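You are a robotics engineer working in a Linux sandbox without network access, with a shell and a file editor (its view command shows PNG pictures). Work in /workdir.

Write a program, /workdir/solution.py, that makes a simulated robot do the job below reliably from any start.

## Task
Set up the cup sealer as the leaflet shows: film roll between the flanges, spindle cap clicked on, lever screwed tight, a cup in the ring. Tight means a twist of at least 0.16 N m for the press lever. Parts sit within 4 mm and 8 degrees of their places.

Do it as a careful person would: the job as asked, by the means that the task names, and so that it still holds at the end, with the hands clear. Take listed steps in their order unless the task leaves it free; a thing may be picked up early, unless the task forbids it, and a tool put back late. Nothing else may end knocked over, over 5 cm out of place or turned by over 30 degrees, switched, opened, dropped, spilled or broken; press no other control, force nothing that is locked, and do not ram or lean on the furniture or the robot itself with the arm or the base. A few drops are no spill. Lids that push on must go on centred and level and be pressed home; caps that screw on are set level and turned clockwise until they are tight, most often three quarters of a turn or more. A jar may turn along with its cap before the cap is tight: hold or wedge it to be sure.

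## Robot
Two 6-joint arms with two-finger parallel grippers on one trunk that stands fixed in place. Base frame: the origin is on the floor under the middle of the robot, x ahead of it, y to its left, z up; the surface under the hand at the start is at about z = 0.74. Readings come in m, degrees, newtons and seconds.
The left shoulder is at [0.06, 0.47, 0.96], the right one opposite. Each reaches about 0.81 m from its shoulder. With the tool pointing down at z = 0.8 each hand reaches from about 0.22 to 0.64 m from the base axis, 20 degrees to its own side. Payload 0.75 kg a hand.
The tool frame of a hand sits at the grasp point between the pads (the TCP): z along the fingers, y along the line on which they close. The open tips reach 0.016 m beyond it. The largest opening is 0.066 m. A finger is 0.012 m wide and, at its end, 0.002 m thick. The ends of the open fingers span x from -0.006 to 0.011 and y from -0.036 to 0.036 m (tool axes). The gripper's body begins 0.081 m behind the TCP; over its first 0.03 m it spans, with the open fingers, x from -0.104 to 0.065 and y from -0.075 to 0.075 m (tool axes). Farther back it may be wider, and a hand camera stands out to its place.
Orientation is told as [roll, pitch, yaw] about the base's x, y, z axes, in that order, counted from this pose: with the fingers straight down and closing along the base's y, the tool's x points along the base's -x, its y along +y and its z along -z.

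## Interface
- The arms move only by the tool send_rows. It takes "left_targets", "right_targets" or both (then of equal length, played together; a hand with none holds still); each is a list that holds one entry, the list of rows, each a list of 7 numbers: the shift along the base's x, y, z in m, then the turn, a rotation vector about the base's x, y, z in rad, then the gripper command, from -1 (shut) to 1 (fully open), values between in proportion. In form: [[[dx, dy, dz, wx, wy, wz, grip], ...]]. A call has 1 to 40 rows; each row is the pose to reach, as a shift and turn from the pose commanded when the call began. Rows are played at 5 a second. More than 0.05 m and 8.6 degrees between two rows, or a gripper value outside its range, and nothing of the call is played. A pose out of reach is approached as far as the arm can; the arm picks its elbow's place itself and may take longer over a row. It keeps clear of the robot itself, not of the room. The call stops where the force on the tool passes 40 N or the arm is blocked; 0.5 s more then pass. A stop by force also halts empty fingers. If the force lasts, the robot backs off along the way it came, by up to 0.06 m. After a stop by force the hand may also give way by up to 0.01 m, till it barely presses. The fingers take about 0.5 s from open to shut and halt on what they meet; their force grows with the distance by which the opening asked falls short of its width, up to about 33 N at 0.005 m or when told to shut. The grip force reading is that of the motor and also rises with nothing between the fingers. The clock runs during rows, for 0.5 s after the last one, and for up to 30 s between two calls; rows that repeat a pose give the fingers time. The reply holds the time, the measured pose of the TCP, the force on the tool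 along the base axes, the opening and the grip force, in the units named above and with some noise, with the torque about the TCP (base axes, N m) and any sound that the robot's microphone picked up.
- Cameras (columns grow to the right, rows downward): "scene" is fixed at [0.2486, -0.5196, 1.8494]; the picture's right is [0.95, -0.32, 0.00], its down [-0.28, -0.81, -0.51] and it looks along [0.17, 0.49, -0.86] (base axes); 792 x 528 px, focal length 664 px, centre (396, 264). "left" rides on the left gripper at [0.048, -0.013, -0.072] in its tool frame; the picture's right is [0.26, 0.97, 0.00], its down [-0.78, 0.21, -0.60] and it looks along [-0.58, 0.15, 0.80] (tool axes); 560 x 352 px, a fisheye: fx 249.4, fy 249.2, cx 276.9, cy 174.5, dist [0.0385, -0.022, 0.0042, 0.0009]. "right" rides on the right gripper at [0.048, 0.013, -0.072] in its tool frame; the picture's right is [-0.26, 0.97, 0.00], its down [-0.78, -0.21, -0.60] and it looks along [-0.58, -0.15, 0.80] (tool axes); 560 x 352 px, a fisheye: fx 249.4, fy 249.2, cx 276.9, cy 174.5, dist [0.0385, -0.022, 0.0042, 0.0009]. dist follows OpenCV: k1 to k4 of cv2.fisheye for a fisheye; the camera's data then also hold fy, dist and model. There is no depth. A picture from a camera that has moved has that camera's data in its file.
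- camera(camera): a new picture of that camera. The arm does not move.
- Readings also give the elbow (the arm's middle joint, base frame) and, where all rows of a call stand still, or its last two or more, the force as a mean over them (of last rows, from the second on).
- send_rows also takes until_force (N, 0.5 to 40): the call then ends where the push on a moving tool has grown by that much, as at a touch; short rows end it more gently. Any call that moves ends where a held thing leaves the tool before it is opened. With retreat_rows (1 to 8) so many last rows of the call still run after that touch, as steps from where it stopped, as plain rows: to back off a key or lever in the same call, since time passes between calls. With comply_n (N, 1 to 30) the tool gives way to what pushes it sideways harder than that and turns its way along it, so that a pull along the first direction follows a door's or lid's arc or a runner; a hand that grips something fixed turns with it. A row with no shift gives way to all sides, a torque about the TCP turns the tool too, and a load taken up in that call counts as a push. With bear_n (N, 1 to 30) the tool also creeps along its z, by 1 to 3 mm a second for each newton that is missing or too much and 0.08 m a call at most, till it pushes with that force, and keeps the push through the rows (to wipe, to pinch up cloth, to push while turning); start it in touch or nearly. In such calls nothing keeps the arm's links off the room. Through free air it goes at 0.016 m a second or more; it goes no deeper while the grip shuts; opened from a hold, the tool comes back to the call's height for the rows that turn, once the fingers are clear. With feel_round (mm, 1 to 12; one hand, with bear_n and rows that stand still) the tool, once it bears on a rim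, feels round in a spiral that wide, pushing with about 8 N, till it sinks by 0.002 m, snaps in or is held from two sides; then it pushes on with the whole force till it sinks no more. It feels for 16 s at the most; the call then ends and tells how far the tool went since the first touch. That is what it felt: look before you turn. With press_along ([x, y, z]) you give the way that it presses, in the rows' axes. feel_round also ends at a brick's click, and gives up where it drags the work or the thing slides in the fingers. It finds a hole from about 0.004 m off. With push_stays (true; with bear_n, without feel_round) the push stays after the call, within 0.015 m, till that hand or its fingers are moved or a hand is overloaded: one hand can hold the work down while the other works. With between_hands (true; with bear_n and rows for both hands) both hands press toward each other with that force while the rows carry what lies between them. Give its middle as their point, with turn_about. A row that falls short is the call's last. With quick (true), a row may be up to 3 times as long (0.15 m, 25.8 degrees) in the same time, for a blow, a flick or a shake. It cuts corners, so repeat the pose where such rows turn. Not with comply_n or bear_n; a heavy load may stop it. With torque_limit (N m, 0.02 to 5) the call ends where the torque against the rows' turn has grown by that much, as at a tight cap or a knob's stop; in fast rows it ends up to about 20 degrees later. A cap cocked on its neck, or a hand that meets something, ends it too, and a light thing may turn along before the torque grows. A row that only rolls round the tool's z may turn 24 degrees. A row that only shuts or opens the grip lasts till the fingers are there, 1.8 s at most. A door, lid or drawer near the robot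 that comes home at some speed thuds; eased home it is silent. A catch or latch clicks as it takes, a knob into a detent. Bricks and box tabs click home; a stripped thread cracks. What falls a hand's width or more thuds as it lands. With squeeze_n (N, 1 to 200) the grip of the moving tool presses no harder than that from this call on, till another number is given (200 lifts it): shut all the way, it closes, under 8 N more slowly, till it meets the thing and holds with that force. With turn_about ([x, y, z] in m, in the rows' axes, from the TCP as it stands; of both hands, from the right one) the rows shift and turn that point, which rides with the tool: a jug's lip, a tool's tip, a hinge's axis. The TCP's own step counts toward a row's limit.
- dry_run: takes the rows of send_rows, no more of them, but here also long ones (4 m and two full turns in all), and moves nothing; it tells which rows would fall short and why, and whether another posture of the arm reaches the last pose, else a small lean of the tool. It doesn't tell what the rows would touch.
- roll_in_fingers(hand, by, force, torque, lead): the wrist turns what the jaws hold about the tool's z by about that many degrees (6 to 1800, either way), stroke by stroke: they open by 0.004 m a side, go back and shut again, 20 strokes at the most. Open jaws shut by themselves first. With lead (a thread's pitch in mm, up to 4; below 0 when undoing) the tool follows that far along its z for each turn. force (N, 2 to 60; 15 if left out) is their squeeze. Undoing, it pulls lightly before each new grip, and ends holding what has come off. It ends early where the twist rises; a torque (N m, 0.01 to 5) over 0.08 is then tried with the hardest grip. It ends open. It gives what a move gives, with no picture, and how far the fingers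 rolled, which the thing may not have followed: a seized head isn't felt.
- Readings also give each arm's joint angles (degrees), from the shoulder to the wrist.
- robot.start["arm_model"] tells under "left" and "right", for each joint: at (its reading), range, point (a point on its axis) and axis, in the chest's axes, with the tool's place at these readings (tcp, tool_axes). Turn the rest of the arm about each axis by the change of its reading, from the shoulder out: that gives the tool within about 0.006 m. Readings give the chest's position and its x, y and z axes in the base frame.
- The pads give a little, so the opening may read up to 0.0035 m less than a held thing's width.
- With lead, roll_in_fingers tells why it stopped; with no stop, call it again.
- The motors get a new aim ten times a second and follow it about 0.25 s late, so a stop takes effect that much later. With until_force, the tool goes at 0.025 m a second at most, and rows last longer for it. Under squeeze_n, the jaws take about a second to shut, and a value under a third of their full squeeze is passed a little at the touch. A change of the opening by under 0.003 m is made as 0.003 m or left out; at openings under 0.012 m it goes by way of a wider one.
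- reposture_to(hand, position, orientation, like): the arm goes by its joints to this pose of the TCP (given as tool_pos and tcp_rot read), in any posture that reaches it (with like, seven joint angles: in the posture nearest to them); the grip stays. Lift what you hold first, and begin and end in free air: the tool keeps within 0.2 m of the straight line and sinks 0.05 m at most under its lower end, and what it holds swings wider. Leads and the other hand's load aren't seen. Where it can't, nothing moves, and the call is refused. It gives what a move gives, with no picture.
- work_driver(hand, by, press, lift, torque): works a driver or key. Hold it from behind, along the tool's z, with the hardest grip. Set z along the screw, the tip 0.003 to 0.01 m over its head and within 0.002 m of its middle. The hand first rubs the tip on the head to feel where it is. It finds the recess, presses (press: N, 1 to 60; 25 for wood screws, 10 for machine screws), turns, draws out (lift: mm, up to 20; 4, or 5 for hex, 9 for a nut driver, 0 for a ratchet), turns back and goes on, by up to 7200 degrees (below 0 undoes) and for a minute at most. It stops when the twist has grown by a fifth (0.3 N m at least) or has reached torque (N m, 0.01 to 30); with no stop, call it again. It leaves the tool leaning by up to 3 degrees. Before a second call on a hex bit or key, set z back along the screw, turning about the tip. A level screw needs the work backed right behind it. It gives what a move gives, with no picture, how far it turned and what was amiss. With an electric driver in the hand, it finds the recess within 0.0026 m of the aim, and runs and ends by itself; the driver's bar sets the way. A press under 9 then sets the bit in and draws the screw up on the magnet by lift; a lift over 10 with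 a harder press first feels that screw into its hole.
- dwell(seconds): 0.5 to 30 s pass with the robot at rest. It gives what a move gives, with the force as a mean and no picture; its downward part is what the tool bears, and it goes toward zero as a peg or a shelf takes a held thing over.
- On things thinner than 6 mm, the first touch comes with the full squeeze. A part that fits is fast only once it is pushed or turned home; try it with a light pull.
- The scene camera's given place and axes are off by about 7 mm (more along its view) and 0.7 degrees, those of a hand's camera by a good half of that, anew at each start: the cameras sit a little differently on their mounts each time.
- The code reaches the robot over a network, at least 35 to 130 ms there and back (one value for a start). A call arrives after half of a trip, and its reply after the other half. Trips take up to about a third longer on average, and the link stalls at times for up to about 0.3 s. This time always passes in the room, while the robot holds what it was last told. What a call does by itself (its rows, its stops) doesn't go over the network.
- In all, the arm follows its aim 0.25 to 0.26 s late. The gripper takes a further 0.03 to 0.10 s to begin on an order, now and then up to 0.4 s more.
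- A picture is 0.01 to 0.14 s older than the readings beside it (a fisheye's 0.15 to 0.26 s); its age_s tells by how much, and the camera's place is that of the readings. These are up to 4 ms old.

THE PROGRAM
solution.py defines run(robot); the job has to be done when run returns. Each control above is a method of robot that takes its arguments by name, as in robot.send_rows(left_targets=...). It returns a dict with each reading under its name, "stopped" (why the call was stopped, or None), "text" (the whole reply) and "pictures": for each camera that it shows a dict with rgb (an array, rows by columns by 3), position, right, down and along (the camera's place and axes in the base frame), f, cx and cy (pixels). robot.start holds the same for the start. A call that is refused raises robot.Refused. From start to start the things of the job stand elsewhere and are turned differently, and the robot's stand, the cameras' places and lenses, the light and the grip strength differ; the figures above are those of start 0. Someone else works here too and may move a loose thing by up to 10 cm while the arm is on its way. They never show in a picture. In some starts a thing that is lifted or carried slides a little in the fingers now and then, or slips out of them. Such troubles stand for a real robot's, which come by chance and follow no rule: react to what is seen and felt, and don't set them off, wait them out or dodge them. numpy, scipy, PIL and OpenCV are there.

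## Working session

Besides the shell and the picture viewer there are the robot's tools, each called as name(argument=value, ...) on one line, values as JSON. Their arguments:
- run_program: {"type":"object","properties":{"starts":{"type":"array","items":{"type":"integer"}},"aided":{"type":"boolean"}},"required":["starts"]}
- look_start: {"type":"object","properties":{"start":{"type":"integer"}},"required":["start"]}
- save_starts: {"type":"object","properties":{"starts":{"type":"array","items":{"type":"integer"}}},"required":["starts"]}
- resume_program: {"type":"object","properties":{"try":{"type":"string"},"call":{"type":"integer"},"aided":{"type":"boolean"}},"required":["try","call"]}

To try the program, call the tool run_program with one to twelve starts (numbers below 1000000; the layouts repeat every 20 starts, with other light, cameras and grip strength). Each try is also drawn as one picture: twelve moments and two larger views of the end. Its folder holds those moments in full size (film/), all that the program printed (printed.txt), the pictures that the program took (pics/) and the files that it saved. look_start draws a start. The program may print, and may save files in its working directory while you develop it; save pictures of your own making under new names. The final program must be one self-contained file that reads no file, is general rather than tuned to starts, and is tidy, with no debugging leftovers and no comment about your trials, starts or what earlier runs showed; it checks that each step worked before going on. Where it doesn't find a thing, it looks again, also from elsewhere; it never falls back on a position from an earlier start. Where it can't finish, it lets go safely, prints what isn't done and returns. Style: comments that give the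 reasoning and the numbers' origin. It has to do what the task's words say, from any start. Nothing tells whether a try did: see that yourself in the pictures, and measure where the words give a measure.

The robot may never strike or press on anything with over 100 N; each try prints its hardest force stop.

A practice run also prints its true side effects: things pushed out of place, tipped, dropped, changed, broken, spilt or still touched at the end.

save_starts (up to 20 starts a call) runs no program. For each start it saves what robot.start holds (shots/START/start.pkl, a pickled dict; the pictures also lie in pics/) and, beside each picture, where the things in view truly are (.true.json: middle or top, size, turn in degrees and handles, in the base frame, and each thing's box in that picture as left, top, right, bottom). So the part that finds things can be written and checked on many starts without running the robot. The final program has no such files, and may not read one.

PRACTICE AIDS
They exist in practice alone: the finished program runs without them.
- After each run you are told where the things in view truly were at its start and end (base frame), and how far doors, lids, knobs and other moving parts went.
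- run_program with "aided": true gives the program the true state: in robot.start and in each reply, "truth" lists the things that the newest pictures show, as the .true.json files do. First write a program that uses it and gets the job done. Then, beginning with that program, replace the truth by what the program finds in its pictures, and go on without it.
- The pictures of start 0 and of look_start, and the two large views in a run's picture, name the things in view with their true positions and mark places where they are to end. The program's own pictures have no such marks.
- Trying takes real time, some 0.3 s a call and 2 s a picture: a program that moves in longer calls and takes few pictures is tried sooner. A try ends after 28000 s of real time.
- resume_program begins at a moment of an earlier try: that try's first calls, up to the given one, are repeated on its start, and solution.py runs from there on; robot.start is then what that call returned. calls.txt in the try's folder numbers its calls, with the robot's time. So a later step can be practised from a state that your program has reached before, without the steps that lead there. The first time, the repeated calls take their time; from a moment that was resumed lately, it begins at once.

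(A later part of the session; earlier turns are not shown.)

```bash
cd /workdir && cat src/n_job.py
```

```text
# ---------------------------------------------------------------- picking, placing and fastening

NEAR_ENOUGH = 2.5 * MM  # of the 4 mm that the task allows; the pictures measure to about 1.5 mm
TIGHT = 0.16  # N m


class Job(Bench):
    """The steps that bring a part from the table into its seat."""

    # -- picking

    def take(self, hand, part, grips, in_part, views):
        """Grip a part that has just been seen in these views."""
        back = shift((0, 0, -STAND_OFF))
        hand.grip = grips.opening
        self.use(hand).travel(hand.posture(part.pose @ in_part @ back))
        tool = self.close_fit(hand, part, views + [hand.look()]) @ in_part
        hand.line(tool @ shift((0, 0, -0.03)))
        hand.settle(tool @ shift((0, 0, -0.03)), along=tool[:3, 2], tolerance=1.5 * MM, tries=2)
        hand.line(tool, 0.03)
        hand.settle(tool, tolerance=1.5 * MM, tries=2)
        hand.set_grip(0.0, 6)
        hand.held, hand.width, part.in_hand = part, grips.width, inv(in_part)
        part.in_hand[[0, 2], 3] += apply(inv(hand.tool), tool[:3, 3])[[0, 2]]
        if not hand.holds():
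            raise Trouble("the fingers closed to %.0f mm on the %s" % (hand.opening / MM, part.name))

    def let_go(self, hand):
        hand.held = None
        hand.set_grip(min(max(hand.width, hand.opening) + 0.012, OPEN), 4)
        hand.line(hand.tool @ shift((0, 0, -STAND_OFF)), 0.05)

    def check_hold(self, hand, views, doubt=1.0):
        """Find how the held part sits in the fingers. The pictures are true to the sealer, so what the hand's own
        readings err by is taken up here too."""
        part, tool, carried = hand.held, hand.tool, []
        if not hand.holds():
            raise Trouble("the %s has slipped out of the fingers" % part.name)
        for view in views:
            # The hand may have moved since a picture was taken; the picture moves with it.
            move = tool @ inv(self.calibration.tool(hand.side, view.read[hand.side]))
            carried.append(copy.copy(view))
            carried[-1].pose = move @ view.pose
            carried[-1].blockers = {name: (shape, move @ T) for name, (shape, T) in view.blockers.items()}
        # Flat pads leave it free to slide along them and to turn about the line on which they close.
        spread = np.diag([1.5 * DEG, 3 * DEG * doubt, 1.5 * DEG, 2.5 * MM * doubt, 1.2 * MM, 2.5 * MM * doubt])
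        fit = track(carried, part.shape, tool, spread, part.in_hand, (part.name,))
        if fit.share < 0.45 and doubt == 1 and self.check_hold(hand, views, 3.0):
            return True
        if fit.share < (0.35 if doubt == 1 else 0.5) or fit.support < 15:
            return False
        part.in_hand = inv(tool) @ fit.pose
        hand.announce()
        return True

    def watch(self, hand, target):
        """Have the idle hand look at the held part from two sides, and then make way."""
        views = [hand.look()]
        for _ in range(2):
            views += self.side_view(hand.other, hand.held, [unit(target - v.pose[:3, 3]) for v in views[1:]], target)
        self.use(hand)
        if not self.check_hold(hand, views):
            raise Trouble("the %s is not in the fingers as it was" % hand.held.name)

    def pick(self, part, seat):
        rating, hand, grips, in_part = choose_grip(self.hands, part, seat)
        if rating > -1:
            views = self.side_view(self.use(hand), part, [(part.pose @ in_part @ hand.mount)[:3, 2]]) or [hand.look()]
            self.close_fit(hand, part, views)
            rating, hand, grips, in_part = choose_grip([hand], part, seat)
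        if rating < -1:
            raise Trouble("no grip serves for the %s" % part.name)
        self.take(hand, part, grips, in_part, views)
        part.origin = part.pose
        hand.friction.doubt(0.2 * DEG)
        hand.line(shift(EZ * LIFT) @ hand.tool, 0.04)
        self.check_hold(hand, [hand.look()])
        return hand

    # -- placing

    def put(self, hand, seat):
        """Put the held part in the mouth of a seat; gives the guide along which it goes on."""
        part = hand.held
        ratings = rate_placing(hand, part, seat, spun(part, inv(part.in_hand)[None]), hand.width)[..., 0]
        variant, k = best_index(ratings)
        if ratings[variant, k] < -0.2:
            raise Trouble("held like this, the %s can't be put in" % part.name)
        guide = Guide(hand, seat, spun(part, np.eye(4)[None])[k, 0], variant)
        self.use(hand).travel(hand.posture(shift(self.calibration.sealer()[:3, :3] @ seat.aside) @ guide.tool(seat.mouth + RUN_UP)))
        for attempt in range(3):
            self.watch(hand, apply(part.pose, seat.nose))
            if seat.aside.any():
                hand.line(guide.tool(seat.mouth + RUN_UP), 0.04)
            hand.line(guide.tool(seat.mouth + 0.006), 0.03)
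            hand.settle(guide.tool(seat.mouth + 0.006), guide.nose, along=guide.way, tries=4)
            if guide.enter() and (not seat.turn or guide.catch_thread()):
                return guide
            hand.line(guide.tool(seat.mouth + RUN_UP), 0.03)
        raise Trouble("the %s doesn't go in" % part.name)

    def set_down(self, hand, seat):
        part = hand.held
        self.put(hand, seat).slide(0.0, 1.0)
        self.let_go(hand)
        self.record(part, part.pose, True)

    def turn_round(self, part):
        """Set a part down again, turned so that a grip serves for putting it in."""
        trial, places, back = copy.copy(part), [], inv(self.calibration.sealer())
        for x, y, yaw in grid((-0.04, 0, 0.04, 0.08), (-0.04, 0, 0.04), np.arange(60, 301, 30) * DEG):
            trial.pose = shift((x, y, 0)) @ turned(part.pose, yaw * EZ, part.middle)
            points = apply(trial.pose, part.shape.balls[:, :3]) + 0.02 * EZ
            if self.room.distance(np.r_[points, points - 0.012 * EZ], (part.name, "furniture"), -1).min() > 0.015:
                places.append((back @ trial.pose, min(1.0, choose_grip(self.hands, trial, part.entry)[0]) - 2 * math.hypot(x, y)))
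        places = sorted((place for place in places if place[1] > 0), key=lambda place: -place[1])[:12]
        if not places:
            raise Trouble("no grip serves for the %s, however it lies" % part.name)
        seat = Seat(places[0][0], -EZ, 0, others=places[1:])
        self.set_down(self.pick(part, seat), seat)

    def bring(self, part):
        """Take a part from the table and leave it in its seat, or safely on the way into it."""
        hand = next((hand for hand in self.hands if hand.held is part), None)
        if hand is None:
            if not part.is_round and choose_grip(self.hands, part, part.entry)[0] < 0.3:
                self.turn_round(part)
            hand = self.pick(part, part.entry)
        guide = self.put(hand, part.entry)
        if part.fastening != "thread":
            if part.entry is not part.seat:
                guide.slide(0.0, 1.0)
                guide = Guide(hand, part.seat, np.eye(4))
            guide.slide(guide.furthest())
        self.let_go(hand)

    # -- bringing it home

    def miss(self, part):
        """How far a part is short of its seat, how far aside of the way into it, and by what angle it is tilted."""
        sealer = self.calibration.sealer()
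        place, way = sealer @ part.seat.place, sealer[:3, :3] @ part.seat.way
        miss = apply(place, part.centre) - part.middle
        tilt = math.acos(min(1.0, abs(place[:3, 2] @ part.pose[:3, 2]))) if part.is_round else apart(place, part.pose)[1]
        return miss @ way, norm(miss - way * (miss @ way)), tilt

    def on_its_way(self, part):
        """Whether a part is so far into its seat that it stays there when let go."""
        short, aside, tilt = self.miss(part)
        return -0.008 < short < part.seat.safe + 0.006 and aside < 0.012 and tilt < 15 * DEG

    def measure(self, hand, part, doubt=1.0):
        """Fit a part that is on its way in the hand's present picture and one from aside; gives these views."""
        views = [hand.look()]
        for _ in range(3):
            views += self.side_view(hand, part, [unit(part.middle - view.pose[:3, 3]) for view in views])
            fit = part.fit(views, part.pose, *np.array([3 * MM, 3 * DEG, 3 * MM, 3 * DEG]) * doubt)
            if fit.believable:
                self.record(part, fit.pose)
                return views
            doubt = 2.5
        raise Trouble("the %s isn't seen where it was put" % part.name)

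    def poke(self, part, short, views):
        """Push a part on with a fingertip."""
        poke = max((Poke(hand, part, short) for hand in self.hands), key=lambda poke: poke.merit)
        if poke.merit < -1:
            raise Trouble("neither hand can push the %s further" % part.name)
        hand, planned = self.use(poke.hand), part.pose
        hand.set_grip(part.spread)
        before, back = shift(-Poke.GAP * poke.way), shift((0, 0, -STAND_OFF))
        hand.travel(hand.posture(before @ poke.path[0] @ back))
        change = shift(apply(self.close_fit(hand, part, views + [hand.look()]), part.centre) - apply(planned, part.centre))
        path = [change @ T for T in poke.path]
        hand.line(before @ path[0], 0.04)
        hand.settle(before @ path[0], tolerance=1.5 * MM, tries=2)
        hand.trace([before @ path[0]] + [between(a, b, share) for a, b in zip([before @ path[0]] + path, path) for share in (0.5, 1)], poke.way)
        if poke.end == 0:
            press_home(hand, part, path[-1], poke.way, 39)
        self.record(part, shift((short - poke.end) * poke.way) @ part.pose)
        hand.line(before @ path[-1], 0.03)
        hand.line(before @ path[-1] @ back, 0.04)
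        return hand

    def slide_on(self, part, short, views):
        """Take a part further by a new grip."""
        rating, end, hand, grips, in_part = choose_slide(self.hands, part, short)
        if rating < -1:
            raise Trouble("neither hand can take the %s further" % part.name)
        self.take(hand, part, grips, in_part, views)
        Guide(hand, part.seat, spin_of(part, inv(self.calibration.sealer() @ part.seat.place) @ part.pose)).slide(end)
        self.let_go(hand)
        return hand

    def screw(self, part, short, views):
        """Turn the lever in by strokes from the side, as no hand reaches it from above.

        Once it is home the pads slip on its handle at 0.2 to 0.3 N m, which is tight and strips nothing. The twist is what
        the motors give at the end of a stroke beyond what they give for the same stroke with open fingers."""
        angle, hand, in_part = choose_stroke(self.hands, part)
        grips = part.grips[0]
        self.take(hand, part, grips, in_part, views)
        start, centre = hand.tool, part.middle
        hand.held = None

        def stroke(opening):
            hand.set_grip(opening)
            hand.swing(start, centre, (0, angle), np.zeros(3), ease=False)
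            torque = hand.torque(centre)
            if opening == 0 and abs(hand.opening - grips.width) > 0.004:
                raise Trouble("the fingers have missed the %s" % part.name)
            hand.set_grip(grips.width + 0.013, 2)
            hand.swing(start, centre, (angle, 0))
            return torque

        idle, twists = np.mean([stroke(grips.width + 0.013) for _ in range(4)]), []
        # Its pitch is 1.5 mm; two more turns allow for slip and for the doubt in `short`.
        while len(twists) * angle < 2 * math.pi * (max(short, 0) / (1.5 * MM) + 2) and not part.fastened:
            twists.append(stroke(0.0) - idle)
            part.fastened = len(twists) >= 4 and np.mean(twists[-4:]) > TIGHT + 0.01 and min(twists[-4:]) > 0.5 * TIGHT
        self.record(part, self.calibration.sealer() @ part.seat.short_by(0))
        self.let_go(hand)
        return hand

    def finish(self, part):
        """Bring home a part that is on its way, until the pictures show it there."""
        hand = next((hand for hand in self.hands if not hand.parked()), self.nearest(part))
        for _ in range(6):
            views = self.measure(hand, part)
            short, aside, tilt = self.miss(part)
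            if not self.on_its_way(part):
                raise Trouble("the %s has not stayed in its place" % part.name)
            if short < NEAR_ENOUGH and aside < 0.005 and tilt < 8 * DEG and (part.fastened or not part.fastening):
                return
            step = self.screw if part.fastening == "thread" else self.poke if len(part.buttons) else self.slide_on
            part.fastened &= part.fastening != "thread"
            hand = step(part, max(short, MM), views)
        raise Trouble("the %s doesn't come home" % part.name)

    # -- after a trouble

    def free_hands(self, put_back):
        """Let go of what is lost or safe. A part that is still carried is drawn clear and, if so told, put back."""
        for hand in self.hands:
            part = hand.held
            if part is None:
                if self.room.gaps(hand.side, hand.q, hand.balls())[0] < 0.015:
                    hand.line(hand.tool @ shift((0, 0, -STAND_OFF)), 0.05)
            elif not hand.holds() or self.on_its_way(part) or part.origin is None or apart(part.origin, part.pose)[0] < 0.01:
                self.let_go(hand)
            else:
                short, aside, _ = self.miss(part)
                if aside < 0.015 and short < part.seat.mouth + RUN_UP:
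                    way = self.calibration.sealer()[:3, :3] @ part.seat.way
                    hand.line(shift(way * (short - part.seat.mouth - RUN_UP)) @ hand.tool, 0.03)
                if put_back:
                    self.set_down(hand, Seat(inv(self.calibration.sealer()) @ part.origin, -EZ, 0))

    def locate(self, part):
        """Find a part again that no hand holds."""
        if part.pose is not None:
            try:
                self.measure(self.use(self.nearest(part)), part, 2.0)
                return
            except Trouble:
                pass
        self.search(part)

    def install(self, part):
        for attempt in range(7):
            try:
                if attempt:
                    self.free_hands(put_back=attempt % 2 == 0)
                if (attempt or part.pose is None) and all(hand.held is None for hand in self.hands):
                    self.locate(part)
                if not self.on_its_way(part):
                    self.bring(part)
                return self.finish(part)
            except Trouble as trouble:
                print("%s: %s" % (part.name, trouble))
        raise Trouble("giving up on the %s" % part.name)

    def clear_away(self):
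        """Leave nothing in the fingers and both hands well clear."""
        for _ in range(3):
            try:
                self.free_hands(put_back=True)
                for hand in self.hands:
                    self.use(hand)
                return
            except Trouble as trouble:
                print("clearing away: %s" % trouble)


def press_home(hand, part, tool, way, most):
    """Press a part that has arrived lightly or, if it clicks, harder and harder until that is heard."""
    if part.fastening != "click":
        return hand.trace([shift(2 * MM * way) @ tool] * 4, 2.5 * way)
    for force in range(6, most + 1, 3):
        part.fastened |= any("snap" in sound or "click" in sound for sound in hand.sounds)
        if part.fastened or (hand.tool[:3, 3] - tool[:3, 3]) @ way > 0.005:  # beyond its seat, the fingers are slipping
            break
        hand.trace([tool] * 5, force * way)
    part.fastened |= any("snap" in sound or "click" in sound for sound in hand.sounds)


class Guide:
    """The line along which a held part goes into its seat, as tool poses."""

    def __init__(self, hand, seat, spin, variant=0):
        self.hand, self.part, self.seat, self.spin, self.variant = hand, hand.held, seat, spin, variant

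    def tool(self, short):
        return self.hand.calibration.sealer() @ self.seat.short_by(short, self.variant) @ self.spin @ inv(self.part.in_hand)

    @property
    def way(self):
        return self.hand.calibration.sealer()[:3, :3] @ self.seat.way

    @property
    def nose(self):
        return apply(self.part.in_hand, self.seat.nose)

    @property
    def short(self):
        return (apply(self.tool(0), self.nose) - apply(self.hand.tool, self.nose)) @ self.way

    def enter(self):
        """Go into the mouth. The arm is soft, so a miss only presses lightly; then the part is wiggled in."""
        hand, mouth = self.hand, self.seat.mouth
        depth = min(mouth, 0.01)
        hand.line(self.tool(mouth - depth), 0.015, push=np.zeros(3))
        for radius in (2 * MM, 4 * MM, 6 * MM):
            if self.short < mouth - 0.55 * depth:
                return True
            hand.wiggle(self.tool(mouth - 0.5 * depth), self.nose, self.way, radius, 2.0)
        return self.short < mouth - 0.55 * depth

    def furthest(self):
        """How near to its seat the hand can bring the part in comfort."""
        safe = min(self.seat.safe, self.short)
        for end in np.arange(0, safe, 0.006):
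            places = np.array([self.tool(d) for d in np.linspace(safe, end, 4)]) @ self.part.in_hand
            if rate_moving(self.hand, self.part, places, inv(self.part.in_hand)[None], self.hand.width)[0] > 0.5:
                return end
        return max(safe, 0.0)

    def slide(self, end, force=3.0):
        """Go on to `end` short of the seat; right into the seat it is pressed with some force."""
        hand = self.hand
        hand.sounds.clear()
        hand.line(self.tool(end), 0.04, self.tool(self.short), self.way * (force if end == 0 else 0.5))
        if self.seat is self.part.seat and self.part.fastening == "click" and self.short < 0.006:
            return press_home(hand, self.part, self.tool(0), self.way, 21)  # the pads slip at about 20 N
        for factor in (1, 2):
            if self.short > end + 3 * MM:
                hand.wiggle(self.tool(end), self.nose, self.way, 2 * MM, factor * force)

    def catch_thread(self):
        """Give a screw its first turn, and try with a light pull whether its thread has caught."""
        hand, start, centre, angle = self.hand, self.tool(self.short), self.part.middle, self.seat.turn * DEG
        hand.swing(start, centre, (0, angle), 2.0 * self.way)
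        pressed = hand.tool
        hand.line(shift(-0.006 * self.way) @ pressed, 0.015, pressed, -0.5 * self.way)
        return (pressed[:3, 3] - hand.tool[:3, 3]) @ self.way < 0.003


def run(robot):
    job = Job(robot)
    left = list(job.parts)
    try:
        job.survey()
        while left:
            job.install(left[0])
            print("done: %s" % left.pop(0).name)
    except Trouble as trouble:
        print("%s; not done: %s" % (trouble, ", ".join(part.name for part in left)))
    job.clear_away()
```

```bash
cd /workdir && cat src/head.py src/a_geom.py src/d_arm.py src/f_room.py src/g_calibration.py
```

```text
import copy
import functools
import math

import cv2
import numpy as np
from scipy.spatial import cKDTree
from scipy.spatial.transform import Rotation

cv2.setNumThreads(1)  # the pictures are small

# ---------------------------------------------------------------- geometry

EX, EY, EZ = np.eye(3)
DOWN = np.diag([-1.0, 1.0, -1.0])  # tool axes at roll = pitch = yaw = 0
MM = 0.001
DEG = math.pi / 180


def unit(v):
    v = np.asarray(v, float)
    return v / max(np.linalg.norm(v), 1e-12)


def norm(v):
    return float(np.linalg.norm(v))


def wrap(angle):
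    return (angle + math.pi) % (2 * math.pi) - math.pi


def rot(vector):
    return cv2.Rodrigues(np.asarray(vector, float))[0]


def rot_vector(R):
    return Rotation.from_matrix(R).as_rotvec()


def rot_x(a):
    c, s = math.cos(a), math.sin(a)
    return np.array([[1, 0, 0], [0, c, -s], [0, s, c]])


def rot_y(a):
    c, s = math.cos(a), math.sin(a)
    return np.array([[c, 0, s], [0, 1, 0], [-s, 0, c]])


def rot_z(a):
    c, s = math.cos(a), math.sin(a)
    return np.array([[c, -s, 0], [s, c, 0], [0, 0, 1]])


def pose(R=None, p=(0, 0, 0)):
    T = np.eye(4)
    if R is not None:
        T[:3, :3] = R
    T[:3, 3] = p
    return T


def shift(p):
    return pose(None, p)


def twist(d):
    """The small motion with rotation vector d[:3] and shift d[3:]."""
    return pose(rot(d[:3]), d[3:6])


def untwist(T):
    return np.r_[rot_vector(T[:3, :3]), T[:3, 3]]


def inv(T):
    return pose(T[:3, :3].T, -T[:3, :3].T @ T[:3, 3])


def apply(T, points):
    return np.asarray(points, float) @ T[:3, :3].T + T[:3, 3]


def frame(z, y, p=(0, 0, 0)):
    """The pose at p with this z axis and a y axis as near to y as can be."""
    z = unit(z)
    y = unit(y - z * np.dot(z, y))
    return pose(np.c_[np.cross(y, z), y, z], p)


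def turned(T, vector, centre):
    """T turned by a rotation vector about a point."""
    R = rot(vector)
    return pose(R, centre - R @ centre) @ T


def swing(a, b):
    """The shortest rotation vector that takes direction a to direction b."""
    c = np.cross(a, b)
    return unit(c) * math.atan2(norm(c), np.dot(a, b))


def between(A, B, share):
    w = rot_vector(B[:3, :3] @ A[:3, :3].T)
    return pose(rot(w * share) @ A[:3, :3], A[:3, 3] + (B[:3, 3] - A[:3, 3]) * share)


def apart(A, B):
    """Distance and angle between two poses."""
    cos = (np.sum(A[:3, :3] * B[:3, :3]) - 1) / 2
    return norm(A[:3, 3] - B[:3, 3]), math.acos(min(1.0, max(-1.0, cos)))


# ---------------------------------------------------------------- arm kinematics

# Link lengths and joint ranges as robot.start["arm_model"] gives them.
SHOULDER = {"left": np.array([0.06, 0.47, 0.96]), "right": np.array([0.06, -0.47, 0.96])}
SENSE = {"left": -1.0, "right": 1.0}  # the left arm's three rolling joints count the other way
UPPER_ARM, FOREARM, HAND = np.array([0.0595, 0.0, 0.3]), 0.3, 0.1998
RANGES = np.array([[-175, 175], [-104, 70], [2, 178], [-175, 175], [-105, 126], [-175, 175]]) * DEG
# The hand cameras on their nominal mounts, in the tool frame.
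MOUNT = {side: frame((-0.577, -0.152 * s, 0.8024), np.array([-0.7756, -0.2052 * s, -0.597]),
                     (0.0483, 0.0127 * s, -0.0724)) for side, s in SENSE.items()}


def chain(side, q):
    """The tool pose, and a point on and the direction of each joint's axis."""
    s = SENSE[side]
    R1 = rot_z(s * q[0])
    elbow = SHOULDER[side] + R1 @ rot_y(q[1]) @ UPPER_ARM
    R3 = R1 @ rot_y(q[1] + q[2])
    wrist = elbow + FOREARM * R3[:, 2]
    R4 = R3 @ rot_z(s * q[3])
    R6 = R4 @ rot_y(q[4]) @ rot_z(s * q[5])
    return (pose(R6, wrist + HAND * R6[:, 2]),
            np.array([SHOULDER[side], SHOULDER[side], elbow, wrist, wrist, wrist]),
            np.array([s * EZ, R1[:, 1], R1[:, 1], s * R3[:, 2], R4[:, 1], s * R6[:, 2]]))


def forward(side, q):
    return chain(side, q)[0]


def inverse(side, T):
    """The joint angles for tool poses, elbow up and wrist bent forward. Out of reach, the elbow comes out straight."""
    s = SENSE[side]
    x, y, z = np.moveaxis(T[..., :3, 3] - HAND * T[..., :3, 2] - SHOULDER[side], -1, 0)
    upper, lean = norm(UPPER_ARM), math.atan2(UPPER_ARM[0], UPPER_ARM[2])
    cos = np.clip((x * x + y * y + z * z - upper ** 2 - FOREARM ** 2) / (2 * upper * FOREARM), -1, 1)
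    bend, waist = np.arccos(cos), np.arctan2(y, x)
    shoulder = np.arctan2(np.hypot(x, y), z) - lean - np.arctan2(FOREARM * np.sin(bend), upper + FOREARM * cos)
    forearm = Rotation.from_euler("ZY", np.c_[np.ravel(waist), np.ravel(shoulder + bend + lean)])
    M = forearm.inv().as_matrix().reshape(T[..., :3, :3].shape) @ T[..., :3, :3]
    return np.stack([s * waist, shoulder, bend + lean, s * np.arctan2(M[..., 1, 2], M[..., 0, 2]),
                     np.arccos(np.clip(M[..., 2, 2], -1, 1)), s * np.arctan2(M[..., 2, 1], -M[..., 2, 0])], axis=-1)


def forward_many(side, Q):
    """Tool poses and elbows for many postures."""
    s = SENSE[side]
    upper = Rotation.from_euler("ZY", np.c_[s * Q[:, 0], Q[:, 1]])
    fore = upper * Rotation.from_euler("Y", Q[:, 2:3])
    T = np.tile(np.eye(4), (len(Q), 1, 1))
    T[:, :3, :3] = (fore * Rotation.from_euler("ZYZ", Q[:, 3:] * (s, 1, s))).as_matrix()
    elbows = SHOULDER[side] + upper.apply(UPPER_ARM)
    T[:, :3, 3] = elbows + fore.apply((0, 0, FOREARM)) + HAND * T[:, :3, 2]
    return T, elbows


def jacobian(side, q, point):
    """The tool's turn and the shift of a point that rides on it, for each joint's turn."""
    _, points, axes = chain(side, q)
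    return np.c_[axes, np.cross(axes, point - points)].T


def moments(side, q):
    """Gravity's moment about each joint in N m. Upper arm, forearm and hand of such an arm weigh about 0.8 kg each."""
    T, points, axes = chain(side, q)
    centres = np.array([0.3 * points[1] + 0.7 * points[2], 0.4 * points[2] + 0.6 * points[3], apply(T, (-0.02, 0, -0.1))])
    borne = np.array([centres[k:].sum(0) - len(centres[k:]) * p for k, p in zip((0, 0, 1, 2, 2, 2), points)])
    return (np.cross(borne, (0, 0, -0.8 * 9.81)) * axes).sum(1)


# The postures in use: inside the ranges by more than the readings err, the elbow never quite straight and
# the wrist never straight, as there the robot's choice of joints for a pose can't be foreseen.
LOWEST = np.array([-100, -95, 24, -165, 16, -168]) * DEG
HIGHEST = np.array([100, 66, 168, 165, 120, 168]) * DEG
WELL_BENT = 48 * DEG  # with a straighter elbow, the joints' friction alone reads as 25 N and more, near the stop at 40 N


def slack(Q):
    """How far postures are inside those bounds."""
    return np.minimum(Q - LOWEST, HIGHEST - Q).min(-1)


# ---------------------------------------------------------------- keeping clear

class Trouble(Exception):
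    """A step that went wrong; the message says how."""


class NoPath(Trouble):
    """A posture that can't be reached without touching something."""


class Room:
    """What is known to stand where, and paths that keep clear of it."""

    def __init__(self):
        self.things = {"furniture": (FURNITURE, np.eye(4))}
        self.floor = TABLE  # nothing may go below this height
        self.own = {side: () for side in SENSE}  # the names of each arm's own links and load
        self.lots = np.random.default_rng(1)

    def gaps(self, side, Q, balls, ignore=()):
        """For each posture, the least distance between the things and the forearm or the balls that ride on the tool."""
        T, elbows = forward_many(side, np.atleast_2d(Q))
        wrists = T[:, :3, 3] - HAND * T[:, :3, 2]
        forearm = elbows[:, None] + (wrists - elbows)[:, None] * np.linspace(0.25, 0.85, 5)[:, None]
        centres = np.concatenate([balls[:, :3] @ T[:, :3, :3].transpose(0, 2, 1) + T[:, None, :3, 3], forearm], axis=1)
        radii = np.r_[balls[:, 3], [0.04] * 5]
        return (self.distance(centres.reshape(-1, 3), (*ignore, *self.own[side])).reshape(len(T), -1) - radii).min(1)

    def distance(self, points, ignore=(), floor=None):
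        """The distance of points from the things and the floor, as far as it is under 0.08 m."""
        nearest = np.minimum(points[:, 2] - (self.floor if floor is None else floor), 0.08)
        for name, (shape, T) in self.things.items():
            if name not in ignore:
                local = apply(inv(T), points)
                k = np.flatnonzero(np.maximum(shape.bounds[0] - local, local - shape.bounds[1]).max(1) < nearest.clip(0))
                if len(k):
                    nearest[k] = np.minimum(nearest[k], shape.distance(local[k]))
        return nearest

    def hidden(self, eye, points, ignore=()):
        hidden = np.zeros(len(points), bool)
        for name, (shape, T) in self.things.items():
            if name not in ignore:
                hidden |= shape.hides(apply(inv(T), eye), apply(inv(T), points))
        return hidden

    def route(self, side, start, goal, balls, margin):
        """Postures from start to goal, joined by straight lines in joint space that keep the margin, or None.

        Near an end that is itself closer to something, the path only has to draw away from it. Trees of free
        lines grow from both ends toward postures drawn by lot until they meet; corners are cut afterwards."""
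        ends = np.array([start, goal])
        end_gaps, end_tools = self.gaps(side, ends, balls), forward_many(side, ends)[0]

        def reach(a, b):
            """The last free posture on the line from a to b."""
            Q = np.linspace(a, b, int(effort(a - b) / (0.4 * margin + 0.005)) + 3)
            for first in range(0, len(Q), 12):
                part = Q[first:first + 12]
                away = np.linalg.norm(forward_many(side, part)[0][:, None, :3, 3] - end_tools[:, :3, 3], axis=2)
                free = self.gaps(side, part, balls) > np.minimum(margin, (end_gaps - 0.002 + 4 * margin * away).min(1))
                if not free.all():
                    return Q[max(first + free.argmin() - 1, 0)]
            return b

        def grow(tree, target):
            branch = tree[effort(np.array([branch[-1] for branch in tree]) - target).argmin()]
            tree.append(branch + [reach(branch[-1], target)])
            return tree[-1]

        if reach(start, goal) is goal:
            return [start, goal]
        # The gaps run along the table's edge and upward, so the trees begin with straight runs in these ways.
        trees, paths = ([[start]], [[goal]]), []
        for tree, tool in zip(trees, end_tools):
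            for way in (EY, -EY, EZ, -tool[:3, 2]):
                branch = tree[0]
                for q in inverse(side, shifts(np.outer((0.05, 0.1, 0.17, 0.25), way)) @ tool):
                    if slack(q) < -3 * DEG or effort(q - branch[-1]) > 0.25 or reach(branch[-1], q) is not q:
                        break
                    branch = branch + [q]
                    tree.append(branch)
        # The lots lie about the straight way but higher, or a step from a branch. The elbow stays well bent.
        vias = (start + (goal - start) * self.lots.uniform(-0.2, 1.2, (160, 1)).clip(0, 1)
                + self.lots.normal((0, -0.7, 0, 0, 0, 0), 1, (160, 6)) * self.lots.uniform(0.05, 0.5, (160, 1)))
        tips = forward_many(side, self.lots.choice([branch[-1] for tree in trees for branch in tree], 160))[0]
        vias = self.lots.permutation(np.r_[vias, inverse(side, shifts(self.lots.normal((0, 0, 0.06), 0.06, (160, 3))) @ tips)])
        vias = vias[(slack(vias) > -3 * DEG) & (vias[:, 2] > min(WELL_BENT, start[2], goal[2]))]
        for k, via in enumerate(vias[self.gaps(side, vias, balls) > margin] if len(vias) else []):
            one = grow(trees[k % 2], via)
            two = grow(trees[1 - k % 2], one[-1])
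            if two[-1] is one[-1]:
                path, corners = (one + two[-2::-1])[::-1 if k % 2 else 1], [0]
                while corners[-1] < len(path) - 1:
                    i = corners[-1]
                    corners.append(next(j for j in range(len(path) - 1, i, -1) if j == i + 1 or reach(path[i], path[j]) is path[j]))
                paths.append([path[i] for i in corners])
                if len(paths) == 4:
                    break
        return min(paths, key=lambda path: (effort(np.diff(path, axis=0)) + 0.06).sum(), default=None)


def effort(change):
    """Roughly how far, in m, the hand travels for a change of posture."""
    return np.linalg.norm(change * (0.6, 0.6, 0.45, 0.2, 0.25, 0.15), axis=-1)


# ---------------------------------------------------------------- where the hands truly are

class Calibration:
    """A Kalman filter for the sealer's place and for each arm's errors, fed by every hand picture of the sealer.

    The readings of an arm are off by a constant angle at each joint and by a bend that grows with gravity's
    moment. A small offset of the hand takes up what the fit of the camera to the fingers leaves over."""

    ARM_DOUBT = np.r_[np.array([0.6, 0.6, 0.6, 2.2, 2.2, 2.2]) * DEG,  # joint offsets
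                      np.array([0.01, 0.06, 0.1, 0.4, 0.4, 0.4]) * DEG,  # bend per N m
                      [0.4 * DEG] * 3, [1 * MM] * 3]  # the hand's offset
    LEFT_OVER = np.array([0.15 * DEG] * 3 + [0.7 * MM] * 3)  # what this model misses in a single picture
    PLACE = {"left": slice(3, 21), "right": slice(21, 39)}

    def __init__(self, x, y, yaw):
        self.x = np.r_[x, y, yaw, np.zeros(36)]
        self.P = np.diag(np.r_[20 * MM, 20 * MM, 1.5 * DEG, self.ARM_DOUBT, self.ARM_DOUBT] ** 2)

    def sealer(self, x=None):
        x = self.x if x is None else x
        return pose(rot_z(x[2]), (x[0], x[1], TABLE))

    def errors(self, side, q, x=None):
        """True joint angles less read ones."""
        own = (self.x if x is None else x)[self.PLACE[side]]
        return own[:6] + own[6:12] * moments(side, q)

    def hand(self, side, x=None):
        return twist((self.x if x is None else x)[self.PLACE[side]][12:])

    def tool(self, side, q, x=None):
        return forward(side, q + self.errors(side, q, x)) @ self.hand(side, x)

    def _expect(self, side, q, mount, x):
        """The sealer's pose in the camera's frame, and its derivatives by the state."""
        def seen(x):
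            return inv(self.tool(side, q, x) @ mount) @ self.sealer(x)

        M = seen(x)
        J, back = np.zeros((6, len(x))), inv(M)
        for i in [0, 1, 2, *range(len(x))[self.PLACE[side]]]:
            J[:, i] = _small_twist(seen(x + 1e-6 * np.eye(len(x))[i]) @ back) / 1e-6
        return M, J

    def learn(self, side, q, mount, view):
        """Fit the sealer in a picture, learn from it, and set the view's pose and doubt as against the sealer."""
        M, J = self._expect(side, q, mount, self.x)
        spread = np.linalg.cholesky(J @ self.P @ J.T + np.diag(self.LEFT_OVER ** 2))
        view.pose, view.doubt = self.tool(side, q) @ mount, np.zeros((6, 6))
        fit = track([view], SEALER, view.pose, spread, M, ("sealer",))
        view.fit = fit if fit.support > 40 and fit.share > 0.5 and norm(fit.x) < 7 else None
        if view.fit is None:
            view.doubt = spread
            return
        seen = inv(view.pose) @ fit.pose
        # The picture's own evidence, with the prior taken out again, as information about a twist of the fitted pose.
        whiten = np.linalg.inv(spread)
        information, pull = whiten.T @ (np.linalg.inv(fit.covariance) - np.eye(6)) @ whiten, whiten.T @ fit.x
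        soften = np.linalg.inv(np.eye(6) + information * self.LEFT_OVER ** 2)
        information, pull = soften @ information, soften @ pull
        x, prior = self.x, np.linalg.inv(self.P)
        for _ in range(3):
            M, J = self._expect(side, q, mount, x)
            total = prior + J.T @ information @ J
            x = x + np.linalg.solve(total, J.T @ (information @ untwist(seen @ inv(M)) + pull) - prior @ (x - self.x))
        self.x, self.P = x, np.linalg.inv(total)
        view.pose, view.doubt = self.sealer() @ inv(seen), spread @ np.linalg.cholesky(fit.covariance)


def fit_mount(side, view, opening):
    """The camera's pose in the frame of the open fingers; the task gives its doubt as 4 mm and 0.4 degrees."""
    spread = np.diag([0.4 * DEG] * 3 + [3 * MM, 3 * MM, 4.5 * MM])
    fit = track([view], finger_shape(opening), view.pose, spread, inv(MOUNT[side]))
    return inv(fit.pose) @ view.pose, fit.share
```

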